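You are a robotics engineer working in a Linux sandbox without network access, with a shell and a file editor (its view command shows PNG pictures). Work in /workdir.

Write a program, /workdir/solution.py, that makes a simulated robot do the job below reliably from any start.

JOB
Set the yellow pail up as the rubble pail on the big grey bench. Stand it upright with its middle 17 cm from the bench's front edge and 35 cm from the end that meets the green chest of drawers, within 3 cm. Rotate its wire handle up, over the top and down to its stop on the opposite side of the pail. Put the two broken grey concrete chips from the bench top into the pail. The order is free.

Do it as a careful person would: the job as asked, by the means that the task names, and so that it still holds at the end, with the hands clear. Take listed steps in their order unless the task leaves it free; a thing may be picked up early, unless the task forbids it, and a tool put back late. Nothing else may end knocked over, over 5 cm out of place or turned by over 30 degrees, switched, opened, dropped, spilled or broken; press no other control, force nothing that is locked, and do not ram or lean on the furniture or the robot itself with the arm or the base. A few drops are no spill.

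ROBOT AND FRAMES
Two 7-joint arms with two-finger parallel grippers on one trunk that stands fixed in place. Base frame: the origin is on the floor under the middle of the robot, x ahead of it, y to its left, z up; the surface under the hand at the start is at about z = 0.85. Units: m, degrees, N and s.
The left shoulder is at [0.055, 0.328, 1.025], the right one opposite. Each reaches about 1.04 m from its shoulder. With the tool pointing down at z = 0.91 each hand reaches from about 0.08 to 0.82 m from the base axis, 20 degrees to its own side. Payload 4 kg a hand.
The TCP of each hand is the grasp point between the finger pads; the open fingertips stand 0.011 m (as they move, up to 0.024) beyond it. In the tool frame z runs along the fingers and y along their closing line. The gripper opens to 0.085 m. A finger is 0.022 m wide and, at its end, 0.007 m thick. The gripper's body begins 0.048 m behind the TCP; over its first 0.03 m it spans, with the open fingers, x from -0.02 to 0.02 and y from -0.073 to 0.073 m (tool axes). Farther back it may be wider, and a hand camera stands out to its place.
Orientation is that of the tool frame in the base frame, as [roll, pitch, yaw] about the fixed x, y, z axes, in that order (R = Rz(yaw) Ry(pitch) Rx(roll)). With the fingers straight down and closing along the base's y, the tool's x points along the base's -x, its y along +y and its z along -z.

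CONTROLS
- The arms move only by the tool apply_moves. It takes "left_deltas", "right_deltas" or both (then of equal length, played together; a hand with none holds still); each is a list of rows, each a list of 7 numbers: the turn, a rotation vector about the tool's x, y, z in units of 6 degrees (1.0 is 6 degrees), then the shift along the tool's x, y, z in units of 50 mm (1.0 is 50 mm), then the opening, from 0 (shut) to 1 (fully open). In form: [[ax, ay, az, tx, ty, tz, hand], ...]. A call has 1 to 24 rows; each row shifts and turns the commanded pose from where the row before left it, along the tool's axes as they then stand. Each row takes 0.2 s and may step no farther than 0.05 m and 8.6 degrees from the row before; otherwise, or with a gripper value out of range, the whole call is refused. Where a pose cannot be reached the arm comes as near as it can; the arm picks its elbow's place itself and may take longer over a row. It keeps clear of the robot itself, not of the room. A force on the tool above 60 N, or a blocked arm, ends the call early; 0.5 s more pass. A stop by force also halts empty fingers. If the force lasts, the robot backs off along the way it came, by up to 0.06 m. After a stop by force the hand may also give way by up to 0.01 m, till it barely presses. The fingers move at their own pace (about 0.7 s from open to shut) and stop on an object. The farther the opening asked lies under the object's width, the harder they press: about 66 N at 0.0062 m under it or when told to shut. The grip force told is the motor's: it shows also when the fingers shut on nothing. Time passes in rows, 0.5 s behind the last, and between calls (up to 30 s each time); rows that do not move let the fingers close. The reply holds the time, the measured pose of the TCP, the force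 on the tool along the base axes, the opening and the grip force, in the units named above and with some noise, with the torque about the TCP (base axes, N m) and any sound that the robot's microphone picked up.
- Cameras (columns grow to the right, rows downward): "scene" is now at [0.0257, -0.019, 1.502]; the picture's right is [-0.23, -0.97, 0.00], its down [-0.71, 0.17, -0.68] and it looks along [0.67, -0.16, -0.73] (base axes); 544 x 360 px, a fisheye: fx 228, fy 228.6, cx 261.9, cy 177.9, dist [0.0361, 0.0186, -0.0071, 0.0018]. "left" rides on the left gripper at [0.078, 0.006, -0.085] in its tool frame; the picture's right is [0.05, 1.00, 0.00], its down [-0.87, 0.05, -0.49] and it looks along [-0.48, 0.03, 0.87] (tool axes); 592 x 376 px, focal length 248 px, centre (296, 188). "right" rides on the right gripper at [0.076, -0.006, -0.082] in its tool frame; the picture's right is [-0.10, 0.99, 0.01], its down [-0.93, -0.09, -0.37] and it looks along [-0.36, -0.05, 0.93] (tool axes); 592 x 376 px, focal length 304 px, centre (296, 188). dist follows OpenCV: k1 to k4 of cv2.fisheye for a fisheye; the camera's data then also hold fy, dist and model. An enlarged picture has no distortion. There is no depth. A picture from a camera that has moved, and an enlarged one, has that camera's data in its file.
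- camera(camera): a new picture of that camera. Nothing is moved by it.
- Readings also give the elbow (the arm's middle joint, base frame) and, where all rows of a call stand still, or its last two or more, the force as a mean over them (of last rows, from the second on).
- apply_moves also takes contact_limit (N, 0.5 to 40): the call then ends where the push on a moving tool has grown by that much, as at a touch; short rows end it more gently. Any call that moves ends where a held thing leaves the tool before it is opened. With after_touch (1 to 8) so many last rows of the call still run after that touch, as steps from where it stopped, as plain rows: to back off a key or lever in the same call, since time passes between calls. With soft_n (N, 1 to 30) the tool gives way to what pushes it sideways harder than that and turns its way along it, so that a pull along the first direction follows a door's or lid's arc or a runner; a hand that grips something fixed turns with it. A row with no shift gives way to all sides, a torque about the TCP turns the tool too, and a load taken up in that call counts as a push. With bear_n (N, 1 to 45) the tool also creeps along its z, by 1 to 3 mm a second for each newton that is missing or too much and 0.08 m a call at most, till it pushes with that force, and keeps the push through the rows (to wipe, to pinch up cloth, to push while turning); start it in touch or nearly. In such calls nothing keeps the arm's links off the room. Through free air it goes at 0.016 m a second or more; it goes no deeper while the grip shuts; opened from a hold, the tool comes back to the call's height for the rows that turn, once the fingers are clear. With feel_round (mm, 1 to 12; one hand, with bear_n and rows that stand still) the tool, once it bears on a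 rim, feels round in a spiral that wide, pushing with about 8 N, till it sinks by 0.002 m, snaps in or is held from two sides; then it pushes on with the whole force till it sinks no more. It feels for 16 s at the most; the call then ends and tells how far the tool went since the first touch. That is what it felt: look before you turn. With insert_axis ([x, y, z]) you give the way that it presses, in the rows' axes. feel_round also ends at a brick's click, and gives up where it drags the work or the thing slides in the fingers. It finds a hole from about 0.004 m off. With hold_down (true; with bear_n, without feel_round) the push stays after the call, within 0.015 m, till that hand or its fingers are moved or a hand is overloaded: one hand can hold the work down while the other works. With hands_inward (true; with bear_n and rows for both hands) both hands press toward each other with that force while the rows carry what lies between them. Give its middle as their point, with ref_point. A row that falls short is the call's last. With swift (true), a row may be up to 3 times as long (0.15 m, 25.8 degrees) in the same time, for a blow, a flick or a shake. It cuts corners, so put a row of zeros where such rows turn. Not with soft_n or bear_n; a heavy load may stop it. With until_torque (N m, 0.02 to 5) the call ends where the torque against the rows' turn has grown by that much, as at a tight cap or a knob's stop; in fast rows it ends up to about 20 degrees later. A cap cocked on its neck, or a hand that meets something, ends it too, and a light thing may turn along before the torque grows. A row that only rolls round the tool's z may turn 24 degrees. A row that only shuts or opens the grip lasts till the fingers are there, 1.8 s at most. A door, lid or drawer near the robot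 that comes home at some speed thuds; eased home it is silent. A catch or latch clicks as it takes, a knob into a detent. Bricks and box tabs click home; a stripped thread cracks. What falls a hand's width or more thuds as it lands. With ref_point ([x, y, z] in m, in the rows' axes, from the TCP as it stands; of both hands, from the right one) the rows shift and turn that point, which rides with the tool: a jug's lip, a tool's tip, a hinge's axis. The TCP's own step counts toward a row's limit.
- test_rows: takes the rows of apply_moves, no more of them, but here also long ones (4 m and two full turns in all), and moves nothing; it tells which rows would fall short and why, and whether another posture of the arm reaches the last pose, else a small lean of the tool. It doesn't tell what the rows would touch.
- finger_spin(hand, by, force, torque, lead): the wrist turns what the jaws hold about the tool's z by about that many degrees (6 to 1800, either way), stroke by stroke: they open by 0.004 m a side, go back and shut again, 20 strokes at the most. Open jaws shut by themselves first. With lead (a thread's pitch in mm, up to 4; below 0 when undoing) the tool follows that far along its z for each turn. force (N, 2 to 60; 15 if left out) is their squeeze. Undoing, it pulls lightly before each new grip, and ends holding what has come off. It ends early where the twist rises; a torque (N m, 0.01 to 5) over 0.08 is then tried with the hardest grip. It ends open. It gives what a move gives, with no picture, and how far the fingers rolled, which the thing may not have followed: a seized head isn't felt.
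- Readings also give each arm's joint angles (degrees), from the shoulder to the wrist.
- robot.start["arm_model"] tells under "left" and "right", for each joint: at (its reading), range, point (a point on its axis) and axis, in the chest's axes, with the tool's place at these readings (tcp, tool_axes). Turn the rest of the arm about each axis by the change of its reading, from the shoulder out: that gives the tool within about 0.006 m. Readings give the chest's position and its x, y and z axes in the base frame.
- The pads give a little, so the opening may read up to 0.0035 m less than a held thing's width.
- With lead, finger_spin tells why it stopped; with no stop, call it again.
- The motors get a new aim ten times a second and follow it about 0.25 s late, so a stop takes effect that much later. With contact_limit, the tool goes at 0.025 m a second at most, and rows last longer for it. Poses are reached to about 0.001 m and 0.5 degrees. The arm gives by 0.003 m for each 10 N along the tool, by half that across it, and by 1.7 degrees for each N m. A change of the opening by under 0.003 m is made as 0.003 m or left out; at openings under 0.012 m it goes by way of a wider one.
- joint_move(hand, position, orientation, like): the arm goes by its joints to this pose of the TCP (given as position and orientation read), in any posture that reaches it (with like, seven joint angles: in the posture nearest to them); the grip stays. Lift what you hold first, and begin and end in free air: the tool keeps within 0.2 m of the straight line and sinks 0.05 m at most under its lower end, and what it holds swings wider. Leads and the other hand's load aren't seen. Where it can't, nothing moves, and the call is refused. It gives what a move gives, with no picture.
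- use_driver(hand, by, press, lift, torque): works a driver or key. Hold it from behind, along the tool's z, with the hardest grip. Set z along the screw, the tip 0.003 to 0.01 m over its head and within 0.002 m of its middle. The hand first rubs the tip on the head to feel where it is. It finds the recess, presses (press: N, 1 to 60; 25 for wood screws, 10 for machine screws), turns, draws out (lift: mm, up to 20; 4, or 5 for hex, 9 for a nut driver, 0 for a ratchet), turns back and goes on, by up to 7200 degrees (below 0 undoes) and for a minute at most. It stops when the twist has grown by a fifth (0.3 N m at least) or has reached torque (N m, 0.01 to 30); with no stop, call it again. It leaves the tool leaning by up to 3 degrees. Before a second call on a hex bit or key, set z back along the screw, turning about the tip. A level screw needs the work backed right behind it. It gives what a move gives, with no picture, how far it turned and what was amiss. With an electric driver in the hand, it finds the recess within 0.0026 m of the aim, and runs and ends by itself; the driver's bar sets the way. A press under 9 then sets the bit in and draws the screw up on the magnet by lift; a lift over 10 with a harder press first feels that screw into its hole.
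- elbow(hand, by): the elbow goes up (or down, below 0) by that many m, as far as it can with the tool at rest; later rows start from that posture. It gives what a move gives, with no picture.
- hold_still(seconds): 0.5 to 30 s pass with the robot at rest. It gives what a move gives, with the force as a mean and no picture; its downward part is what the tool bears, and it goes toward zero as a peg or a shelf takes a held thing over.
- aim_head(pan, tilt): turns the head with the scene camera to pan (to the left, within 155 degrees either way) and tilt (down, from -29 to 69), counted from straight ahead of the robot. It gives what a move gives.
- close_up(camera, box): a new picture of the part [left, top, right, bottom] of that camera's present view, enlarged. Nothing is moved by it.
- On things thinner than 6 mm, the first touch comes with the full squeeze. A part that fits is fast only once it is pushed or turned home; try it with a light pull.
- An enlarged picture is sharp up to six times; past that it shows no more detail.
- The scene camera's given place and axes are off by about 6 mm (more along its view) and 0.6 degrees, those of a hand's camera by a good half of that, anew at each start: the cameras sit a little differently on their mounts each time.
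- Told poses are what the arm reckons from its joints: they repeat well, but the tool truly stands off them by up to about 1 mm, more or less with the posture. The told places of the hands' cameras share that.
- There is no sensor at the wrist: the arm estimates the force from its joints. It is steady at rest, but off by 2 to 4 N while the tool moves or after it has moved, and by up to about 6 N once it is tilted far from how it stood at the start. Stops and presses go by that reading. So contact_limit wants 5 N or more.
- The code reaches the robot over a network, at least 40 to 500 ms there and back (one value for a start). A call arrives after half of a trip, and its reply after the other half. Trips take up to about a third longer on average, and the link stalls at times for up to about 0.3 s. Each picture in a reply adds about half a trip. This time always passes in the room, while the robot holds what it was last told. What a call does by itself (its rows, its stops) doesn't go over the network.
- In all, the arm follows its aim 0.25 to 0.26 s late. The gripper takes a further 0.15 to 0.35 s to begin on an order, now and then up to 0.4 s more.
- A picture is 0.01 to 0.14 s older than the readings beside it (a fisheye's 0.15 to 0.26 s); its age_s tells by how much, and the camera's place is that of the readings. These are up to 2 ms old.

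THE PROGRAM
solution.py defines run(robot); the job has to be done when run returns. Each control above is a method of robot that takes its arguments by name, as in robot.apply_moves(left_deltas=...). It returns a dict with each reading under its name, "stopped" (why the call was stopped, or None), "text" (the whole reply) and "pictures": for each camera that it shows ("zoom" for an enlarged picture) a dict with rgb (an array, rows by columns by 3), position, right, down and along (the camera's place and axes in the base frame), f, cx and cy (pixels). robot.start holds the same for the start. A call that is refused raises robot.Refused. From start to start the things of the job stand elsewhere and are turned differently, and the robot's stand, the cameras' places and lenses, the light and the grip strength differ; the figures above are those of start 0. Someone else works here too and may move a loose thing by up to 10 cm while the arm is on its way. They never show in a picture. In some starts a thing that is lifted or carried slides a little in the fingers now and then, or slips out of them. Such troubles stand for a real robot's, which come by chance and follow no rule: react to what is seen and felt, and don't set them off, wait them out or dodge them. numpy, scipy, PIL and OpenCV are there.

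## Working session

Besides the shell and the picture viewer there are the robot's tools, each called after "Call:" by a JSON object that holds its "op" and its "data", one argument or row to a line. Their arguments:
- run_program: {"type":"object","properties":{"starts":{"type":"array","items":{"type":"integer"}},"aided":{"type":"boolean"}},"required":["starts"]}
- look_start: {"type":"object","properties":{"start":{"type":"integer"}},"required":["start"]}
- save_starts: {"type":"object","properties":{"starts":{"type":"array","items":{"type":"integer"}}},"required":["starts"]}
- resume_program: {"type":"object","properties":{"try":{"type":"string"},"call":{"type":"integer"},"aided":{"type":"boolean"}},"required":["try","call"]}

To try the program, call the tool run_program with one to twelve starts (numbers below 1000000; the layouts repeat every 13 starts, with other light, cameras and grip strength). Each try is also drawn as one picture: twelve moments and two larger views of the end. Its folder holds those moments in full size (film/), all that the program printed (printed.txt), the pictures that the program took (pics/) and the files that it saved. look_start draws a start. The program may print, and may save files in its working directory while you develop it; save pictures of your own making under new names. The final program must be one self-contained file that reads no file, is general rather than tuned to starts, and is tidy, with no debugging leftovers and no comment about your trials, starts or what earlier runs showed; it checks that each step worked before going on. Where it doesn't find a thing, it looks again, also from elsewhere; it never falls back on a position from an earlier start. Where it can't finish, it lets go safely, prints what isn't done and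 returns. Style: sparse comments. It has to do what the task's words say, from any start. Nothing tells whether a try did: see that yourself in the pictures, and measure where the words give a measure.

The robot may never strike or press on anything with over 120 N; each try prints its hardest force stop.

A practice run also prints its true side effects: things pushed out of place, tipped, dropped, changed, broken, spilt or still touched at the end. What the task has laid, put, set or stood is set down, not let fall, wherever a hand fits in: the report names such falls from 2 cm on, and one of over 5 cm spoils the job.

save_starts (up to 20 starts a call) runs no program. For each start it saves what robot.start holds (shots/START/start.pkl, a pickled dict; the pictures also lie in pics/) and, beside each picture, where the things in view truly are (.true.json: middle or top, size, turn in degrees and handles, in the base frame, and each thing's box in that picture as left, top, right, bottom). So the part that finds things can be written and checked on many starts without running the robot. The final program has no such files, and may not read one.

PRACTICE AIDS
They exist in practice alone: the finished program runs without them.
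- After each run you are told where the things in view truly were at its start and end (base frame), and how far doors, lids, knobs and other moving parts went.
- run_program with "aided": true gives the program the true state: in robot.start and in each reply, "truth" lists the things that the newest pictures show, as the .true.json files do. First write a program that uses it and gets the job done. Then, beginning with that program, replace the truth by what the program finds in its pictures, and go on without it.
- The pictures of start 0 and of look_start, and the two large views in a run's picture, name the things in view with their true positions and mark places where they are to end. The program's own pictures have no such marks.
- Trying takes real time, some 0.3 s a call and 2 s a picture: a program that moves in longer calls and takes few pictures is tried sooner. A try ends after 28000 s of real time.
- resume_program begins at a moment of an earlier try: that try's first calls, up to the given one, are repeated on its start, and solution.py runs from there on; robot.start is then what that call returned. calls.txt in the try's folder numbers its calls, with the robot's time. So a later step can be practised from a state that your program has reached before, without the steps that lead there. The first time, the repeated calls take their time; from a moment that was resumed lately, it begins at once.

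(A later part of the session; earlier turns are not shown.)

View /workdir/runs/033_start403/film.png

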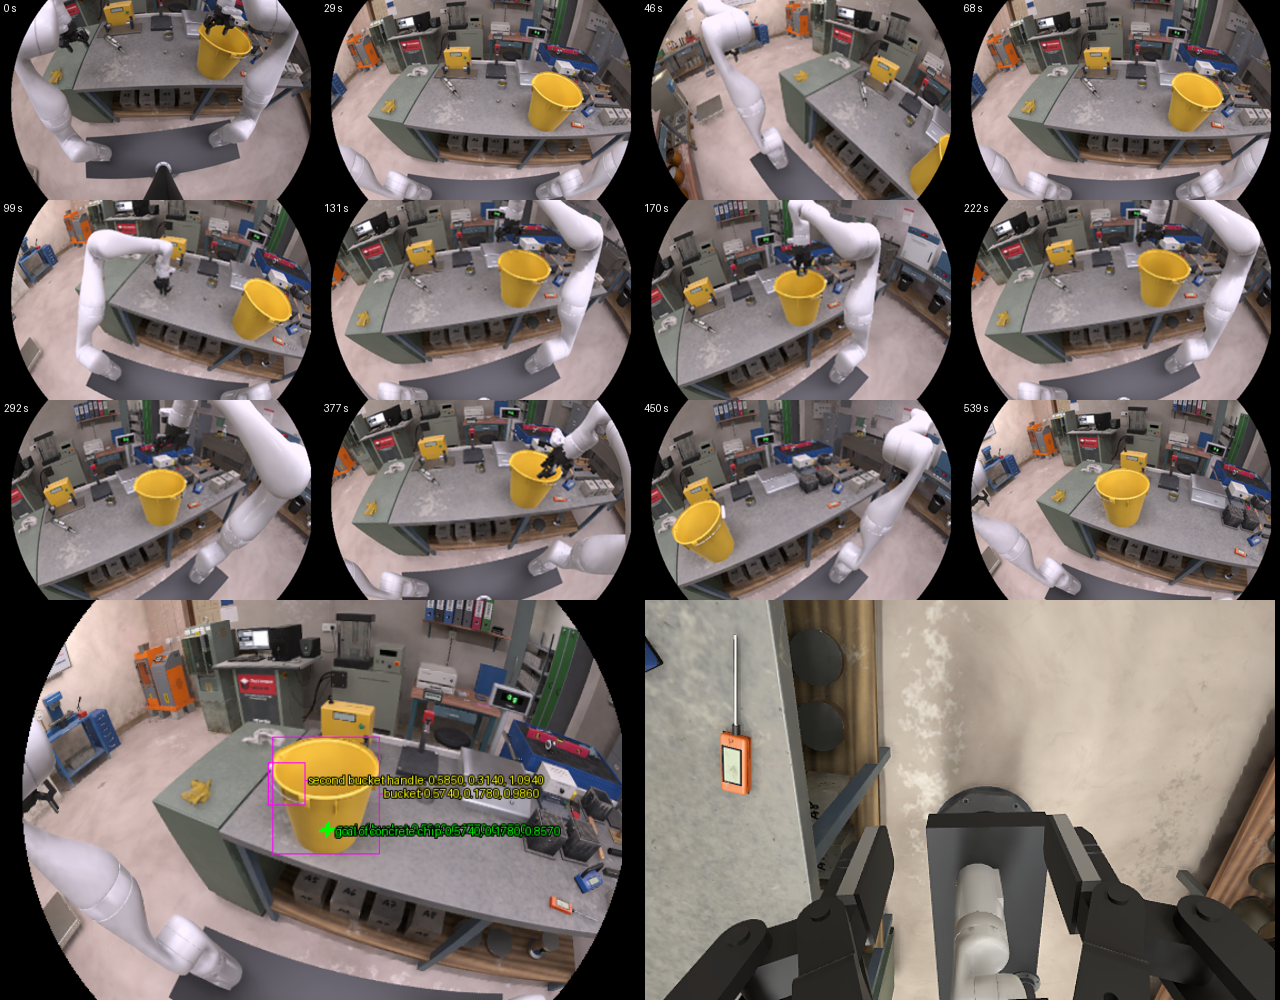

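Call:
{"op": "run_program", "data": {
  "starts": [412,421,5010,5014,70008,70012,130000,130002,910008,910003]
}}

```text
start 412: the program ran to its end; ended at 456 s after 179 calls; force stops 0; side effects: none; picture: runs/034_start412/film.png
truly, at the start (base frame, m): bucket middle [0.586, -0.307, 0.967], turned -79.0 degrees; second bucket handle middle [0.464, -0.332, 1.066], turned to 93.0 degrees (shut 93.0, open -93.0); concrete chip middle [0.762, -0.004, 0.855], turned 79.0 degrees; concrete chip middle [0.641, -0.079, 0.854], turned -42.0 degrees; probe thermometer middle [0.53, -0.673, 0.852], turned -82.0 degrees
truly, at the end (base frame, m): bucket middle [0.594, 0.274, 0.967], turned -1.0 degrees; main bench top [0.849, -0.326, 0.842], turned -89.0 degrees; second bucket handle middle [0.597, 0.399, 1.066], turned to -93.0 degrees (shut 93.0, open -93.0); concrete chip middle [0.581, 0.287, 0.859], turned -54.0 degrees; concrete chip middle [0.592, 0.25, 0.858], turned -79.0 degrees
truly, parts that move: second bucket handle turns from 93 (shut) to -93 (open) degrees: 93 at the start, -93 to 93 on the way, -93 at the end; rebound hammer plunger slides from 0 (shut) to 60 (open) mm: -0 at the start, -0 to -0 on the way, -0 at the end; ultrasonic pulse tester sliding probe slides from 0 (shut) to 46 (open) mm: 0 at the start, 0 to 0 on the way, 0 at the end; bench scale tare button slides from 0 (shut) to 2 (open) mm: -0 at the start, -0 to -0 on the way, -0 at the end; cube height gauge jaw slides from 0 (shut) to 80 (open) mm: 0.3 at the start, 0.3 to 0.3 on the way, 0.3 at the end
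The pail stands in its place, with its handle laid over and both chips in it.

start 421: the simulator could not run this start; take another

start 5010: the program ran to its end; ended at 432 s after 177 calls; force stops 0; side effects: none; picture: runs/034_start5010/film.png
truly, at the start (base frame, m): bucket middle [0.546, -0.221, 0.989], turned 84.0 degrees; concrete chip middle [0.745, -0.058, 0.866], turned -21.0 degrees; concrete chip middle [0.558, 0.007, 0.865], turned 66.0 degrees; probe thermometer middle [0.473, -0.635, 0.863], turned -117.0 degrees; rebound hammer middle [0.713, 0.392, 0.88], turned -40.0 degrees
truly, at the end (base frame, m): bucket middle [0.539, 0.251, 0.989], turned -179.0 degrees; main bench top [0.817, -0.338, 0.853], turned -86.0 degrees; second bucket handle middle [0.542, 0.115, 1.096], turned to -93.0 degrees (shut 93.0, open -93.0); concrete chip middle [0.53, 0.274, 0.87], turned -26.0 degrees; concrete chip middle [0.548, 0.226, 0.869], turned 136.0 degrees
truly, parts that move: second bucket handle turns from 93 (shut) to -93 (open) degrees: 93 at the start, -93 to 93 on the way, -93 at the end; rebound hammer plunger slides from 0 (shut) to 60 (open) mm: -0 at the start, -0 to -0 on the way, -0 at the end; ultrasonic pulse tester sliding probe slides from 0 (shut) to 46 (open) mm: 0 at the start, 0 to 0 on the way, 0 at the end; bench scale tare button slides from 0 (shut) to 2 (open) mm: -0 at the start, -0 to -0 on the way, -0 at the end; cube height gauge jaw slides from 0 (shut) to 80 (open) mm: 0.3 at the start, 0.3 to 0.3 on the way, 0.3 at the end
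The pail stands in its place, with its handle laid over and both chips in it.

start 5014: the program ran to its end; ended at 408 s after 176 calls; force stops 0; side effects: none; picture: runs/034_start5014/film.png
truly, at the start (base frame, m): bucket middle [0.586, -0.307, 0.967], turned -79.0 degrees; second bucket handle middle [0.464, -0.332, 1.066], turned to 93.0 degrees (shut 93.0, open -93.0); concrete chip middle [0.762, -0.004, 0.855], turned 79.0 degrees; probe thermometer middle [0.53, -0.673, 0.852], turned -82.0 degrees
truly, at the end (base frame, m): bucket middle [0.592, 0.27, 0.967], turned -2.0 degrees; main bench top [0.849, -0.326, 0.842], turned -89.0 degrees; second bucket handle middle [0.597, 0.395, 1.066], turned to -93.0 degrees (shut 93.0, open -93.0); concrete chip middle [0.616, 0.276, 0.859], turned -145.0 degrees; concrete chip middle [0.585, 0.247, 0.858], turned -78.0 degrees
truly, parts that move: second bucket handle turns from 93 (shut) to -93 (open) degrees: 93 at the start, -93 to 93 on the way, -93 at the end; rebound hammer plunger slides from 0 (shut) to 60 (open) mm: -0 at the start, -0 to -0 on the way, -0 at the end; ultrasonic pulse tester sliding probe slides from 0 (shut) to 46 (open) mm: 0 at the start, 0 to 0 on the way, 0 at the end; bench scale tare button slides from 0 (shut) to 2 (open) mm: -0 at the start, -0 to -0 on the way, -0 at the end; cube height gauge jaw slides from 0 (shut) to 80 (open) mm: 0.3 at the start, 0.3 to 0.3 on the way, 0.3 at the end
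The pail stands in its place, with its handle laid over and both chips in it.

start 70008: the program ran to its end; ended at 520 s after 189 calls; force stops 0; side effects: none; picture: runs/034_start70008/film.png
truly, at the start (base frame, m): bucket middle [0.613, -0.282, 0.986], turned -177.0 degrees; second bucket handle middle [0.606, -0.144, 1.097], turned to 93.0 degrees (shut 93.0, open -93.0); concrete chip middle [0.876, -0.112, 0.861], turned -153.0 degrees; concrete chip middle [0.543, 0.062, 0.86], turned -123.0 degrees; rebound hammer plunger middle [0.726, 0.316, 0.873], slid to -0.0 (shut 0.0, open 0.06)
truly, at the end (base frame, m): bucket middle [0.614, 0.256, 0.986], turned 175.0 degrees; main bench top [0.905, -0.317, 0.848], turned -86.0 degrees; second bucket handle middle [0.601, 0.118, 1.097], turned to -93.0 degrees (shut 93.0, open -93.0); concrete chip middle [0.636, 0.28, 0.865], turned 61.0 degrees; concrete chip middle [0.589, 0.26, 0.864], turned -106.0 degrees
truly, parts that move: second bucket handle turns from 93 (shut) to -93 (open) degrees: 93 at the start, -93 to 93 on the way, -93 at the end; rebound hammer plunger slides from 0 (shut) to 60 (open) mm: -0 at the start, -0 to -0 on the way, -0 at the end; ultrasonic pulse tester sliding probe slides from 0 (shut) to 46 (open) mm: 0 at the start, 0 to 0 on the way, 0 at the end; bench scale tare button slides from 0 (shut) to 2 (open) mm: -0 at the start, -0 to -0 on the way, -0 at the end; cube height gauge jaw slides from 0 (shut) to 80 (open) mm: 0.3 at the start, 0.3 to 0.3 on the way, 0.3 at the end
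The pail stands in its place, with its handle laid over and both chips in it.

start 70012: the program ran to its end; ended at 470 s after 199 calls; force stops 0; side effects: none; picture: runs/034_start70012/film.png
truly, at the start (base frame, m): bucket middle [0.573, -0.268, 0.986], turned 88.0 degrees; concrete chip middle [0.806, -0.114, 0.859], turned -176.0 degrees; concrete chip middle [0.487, -0.079, 0.858], turned 94.0 degrees; probe thermometer middle [0.406, -0.666, 0.856], turned -131.0 degrees
truly, at the end (base frame, m): bucket middle [0.564, 0.211, 0.986], turned 177.0 degrees; main bench top [0.79, -0.396, 0.846], turned -91.0 degrees; second bucket handle middle [0.557, 0.07, 1.098], turned to -93.0 degrees (shut 93.0, open -93.0); concrete chip middle [0.548, 0.261, 0.863], turned 129.0 degrees; concrete chip middle [0.567, 0.19, 0.863], turned 111.0 degrees
truly, parts that move: second bucket handle turns from 93 (shut) to -93 (open) degrees: 93 at the start, -93 to 93 on the way, -93 at the end; rebound hammer plunger slides from 0 (shut) to 60 (open) mm: -0 at the start, -0 to -0 on the way, -0 at the end; ultrasonic pulse tester sliding probe slides from 0 (shut) to 46 (open) mm: 0 at the start, 0 to 0 on the way, 0 at the end; bench scale tare button slides from 0 (shut) to 2 (open) mm: -0 at the start, -0 to -0 on the way, -0 at the end; cube height gauge jaw slides from 0 (shut) to 80 (open) mm: 0.3 at the start, 0.3 to 0.3 on the way, 0.3 at the end; ultrasonic pulse tester pulse button slides from 0 (shut) to 4 (open) mm: -0 at the start, -0 to -0 on the way, -0 at the end
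The pail stands in its place, with its handle laid over and both chips in it.

start 130000: the program ran to its end; ended at 524 s after 191 calls; force stops 0; side effects: none; picture: runs/034_start130000/film.png
truly, at the start (base frame, m): bucket middle [0.5, -0.403, 0.986], turned -12.0 degrees; second bucket handle middle [0.473, -0.537, 1.094], turned to 93.0 degrees (shut 93.0, open -93.0); concrete chip middle [0.659, -0.113, 0.862], turned 96.0 degrees; concrete chip middle [0.619, -0.217, 0.862], turned -10.0 degrees; probe thermometer middle [0.397, -0.705, 0.86], turned -107.0 degrees
truly, at the end (base frame, m): bucket middle [0.582, 0.173, 0.986], turned -6.0 degrees; main bench top [0.771, -0.445, 0.85], turned -96.0 degrees; second bucket handle middle [0.596, 0.308, 1.094], turned to -93.0 degrees (shut 93.0, open -93.0); concrete chip middle [0.592, 0.153, 0.866], turned 135.0 degrees; concrete chip middle [0.557, 0.175, 0.866], turned -26.0 degrees
truly, parts that move: second bucket handle turns from 93 (shut) to -93 (open) degrees: 93 at the start, -93 to 93 on the way, -93 at the end; rebound hammer plunger slides from 0 (shut) to 60 (open) mm: -0 at the start, -0 to -0 on the way, -0 at the end; ultrasonic pulse tester sliding probe slides from 0 (shut) to 46 (open) mm: 0 at the start, 0 to 0 on the way, 0 at the end; bench scale tare button slides from 0 (shut) to 2 (open) mm: -0 at the start, -0 to -0 on the way, -0 at the end; cube height gauge jaw slides from 0 (shut) to 80 (open) mm: 0.3 at the start, 0.3 to 0.3 on the way, 0.3 at the end
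The pail stands in its place, with its handle laid over and both chips in it.

start 130002: the program ran to its end; ended at 509 s after 225 calls; force stops 0; side effects: none; picture: runs/034_start130002/film.png
truly, at the start (base frame, m): bucket middle [0.501, -0.317, 0.987], turned 176.0 degrees; second bucket handle middle [0.511, -0.176, 1.1], turned to 93.0 degrees (shut 93.0, open -93.0); concrete chip middle [0.661, -0.131, 0.857], turned 178.0 degrees; rebound hammer plunger middle [0.681, 0.352, 0.871], slid to -0.0 (shut 0.0, open 0.06); probe thermometer middle [0.381, -0.728, 0.856], turned -123.0 degrees
truly, at the end (base frame, m): bucket middle [0.586, 0.214, 0.987], turned 173.0 degrees; main bench top [0.779, -0.389, 0.846], turned -94.0 degrees; second bucket handle middle [0.569, 0.073, 1.1], turned to -93.0 degrees (shut 93.0, open -93.0); concrete chip middle [0.592, 0.187, 0.862], turned 92.0 degrees; concrete chip middle [0.557, 0.217, 0.861], turned 170.0 degrees
truly, parts that move: second bucket handle turns from 93 (shut) to -93 (open) degrees: 93 at the start, -93 to 93 on the way, -93 at the end; rebound hammer plunger slides from 0 (shut) to 60 (open) mm: -0 at the start, -0 to -0 on the way, -0 at the end; ultrasonic pulse tester sliding probe slides from 0 (shut) to 46 (open) mm: 0 at the start, 0 to 0 on the way, 0 at the end; bench scale tare button slides from 0 (shut) to 2 (open) mm: -0 at the start, -0 to -0 on the way, -0 at the end; cube height gauge jaw slides from 0 (shut) to 80 (open) mm: 0.3 at the start, 0.3 to 0.3 on the way, 0.3 at the end
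The pail stands in its place, with its handle laid over and both chips in it.

start 910008: the program ran to its end; ended at 484 s after 200 calls; force stops 0; side effects: none; picture: runs/034_start910008/film.png
truly, at the start (base frame, m): bucket middle [0.599, 0.176, 0.979], turned 109.0 degrees; main bench top [0.851, 0.245, 0.844], turned -50.0 degrees; concrete chip middle [0.504, 0.431, 0.857], turned -32.0 degrees; concrete chip middle [0.305, 0.307, 0.857], turned 28.0 degrees; mould oil pot middle [0.615, 0.567, 0.867], turned -59.0 degrees
truly, at the end (base frame, m): bucket middle [0.285, 0.542, 0.979], turned 174.0 degrees; main bench top [0.851, 0.245, 0.844], turned -50.0 degrees; second bucket handle middle [0.272, 0.408, 1.086], turned to -93.0 degrees (shut 93.0, open -93.0); concrete chip middle [0.272, 0.522, 0.861], turned 41.0 degrees; concrete chip middle [0.28, 0.56, 0.861], turned 28.0 degrees; rebound hammer middle [0.334, 0.829, 0.871], turned -26.0 degrees
truly, parts that move: second bucket handle turns from 93 (shut) to -93 (open) degrees: 93 at the start, -93 to 93 on the way, -93 at the end; rebound hammer plunger slides from 0 (shut) to 60 (open) mm: -0 at the start, -0 to -0 on the way, -0 at the end; ultrasonic pulse tester sliding probe slides from 0 (shut) to 46 (open) mm: 0 at the start, 0 to 0 on the way, 0 at the end; cube height gauge jaw slides from 0 (shut) to 80 (open) mm: 0.3 at the start, 0.3 to 0.3 on the way, 0.3 at the end; bench scale tare button slides from 0 (shut) to 2 (open) mm: -0 at the start, -0 to -0 on the way, -0 at the end
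The pail stands in its place, with its handle laid over and both chips in it.

start 910003: the program ran to its end; ended at 542 s after 226 calls; force stops 0; side effects: none; picture: runs/034_start910003/film.png
truly, at the start (base frame, m): bucket middle [0.613, -0.282, 0.986], turned -177.0 degrees; second bucket handle middle [0.606, -0.144, 1.097], turned to 93.0 degrees (shut 93.0, open -93.0); concrete chip middle [0.543, 0.062, 0.86], turned -123.0 degrees; rebound hammer plunger middle [0.726, 0.316, 0.873], slid to -0.0 (shut 0.0, open 0.06)
truly, at the end (base frame, m): bucket middle [0.611, 0.257, 0.986], turned 178.0 degrees; main bench top [0.905, -0.317, 0.848], turned -86.0 degrees; second bucket handle middle [0.606, 0.119, 1.097], turned to -93.0 degrees (shut 93.0, open -93.0); concrete chip middle [0.623, 0.305, 0.865], turned 99.0 degrees; concrete chip middle [0.593, 0.254, 0.864], turned -123.0 degrees
truly, parts that move: second bucket handle turns from 93 (shut) to -93 (open) degrees: 93 at the start, -93 to 93 on the way, -93 at the end; rebound hammer plunger slides from 0 (shut) to 60 (open) mm: -0 at the start, -0 to -0 on the way, -0 at the end; ultrasonic pulse tester sliding probe slides from 0 (shut) to 46 (open) mm: 0 at the start, 0 to 0 on the way, 0 at the end; bench scale tare button slides from 0 (shut) to 2 (open) mm: -0 at the start, -0 to -0 on the way, -0 at the end; cube height gauge jaw slides from 0 (shut) to 80 (open) mm: 0.3 at the start, 0.3 to 0.3 on the way, 0.3 at the end
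The pail stands in its place, with its handle laid over and both chips in it.
```

```bash
cd /workdir; python3 - <<'E'
import sys; sys.path.insert(0,'dev'); from data import GOALS
import numpy as np
E={400:(.622,.268),401:(.561,.249),402:(.602,.19),403:(.574,.178),404:(.579,.319),405:(.583,.217),406:(.612,.262),407:(.59,.255),409:(.627,.294),410:(.564,.206),411:(.27,.541),412:(.594,.274),5010:(.539,.251),5014:(.592,.27),70008:(.614,.256),70012:(.564,.211),130000:(.582,.173),130002:(.586,.214),910008:(.285,.542),910003:(.611,.257)}
print({n:round(1000*float(np.linalg.norm(np.array(p)-GOALS[n%13]))) for n,p in E.items()}, sorted({n%13 for n in E}))
E
md5sum solution.py runs/03[34]_start*/solution.py | awk '{print $1}' | sort | uniq -c
cat runs/03[34]_start*/printed.txt | sort | uniq -c
sed -n '1,3p;40,46p' runs/033_start406/calls.txt | cut -c1-220
grep -il "slip\|thud\|left the" runs/03[34]_start*/calls.txt
```

```text
{400: 2, 401: 10, 402: 15, 403: 18, 404: 7, 405: 9, 406: 14, 407: 10, 409: 2, 410: 4, 411: 10, 412: 6, 5010: 9, 5014: 7, 70008: 15, 70012: 1, 130000: 11, 130002: 13, 910008: 7, 910003: 17} [0, 1, 2, 3, 4, 5, 6, 7, 8, 9, 10, 11, 12]
     21 dea0ce88aa499e47a71da54b349128f3
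     20 The pail stands in its place, with its handle laid over and both chips in it.
1 1.4 s apply_moves
2 9.9 s joint_move
3 11.3 s apply_moves
40 95.9 s apply_moves
41 99.3 s apply_moves
42 106.4 s apply_moves
43 108.0 s apply_moves
44 109.5 s aim_head
45 110.7 s hold_still
46 110.9 s close_up
```

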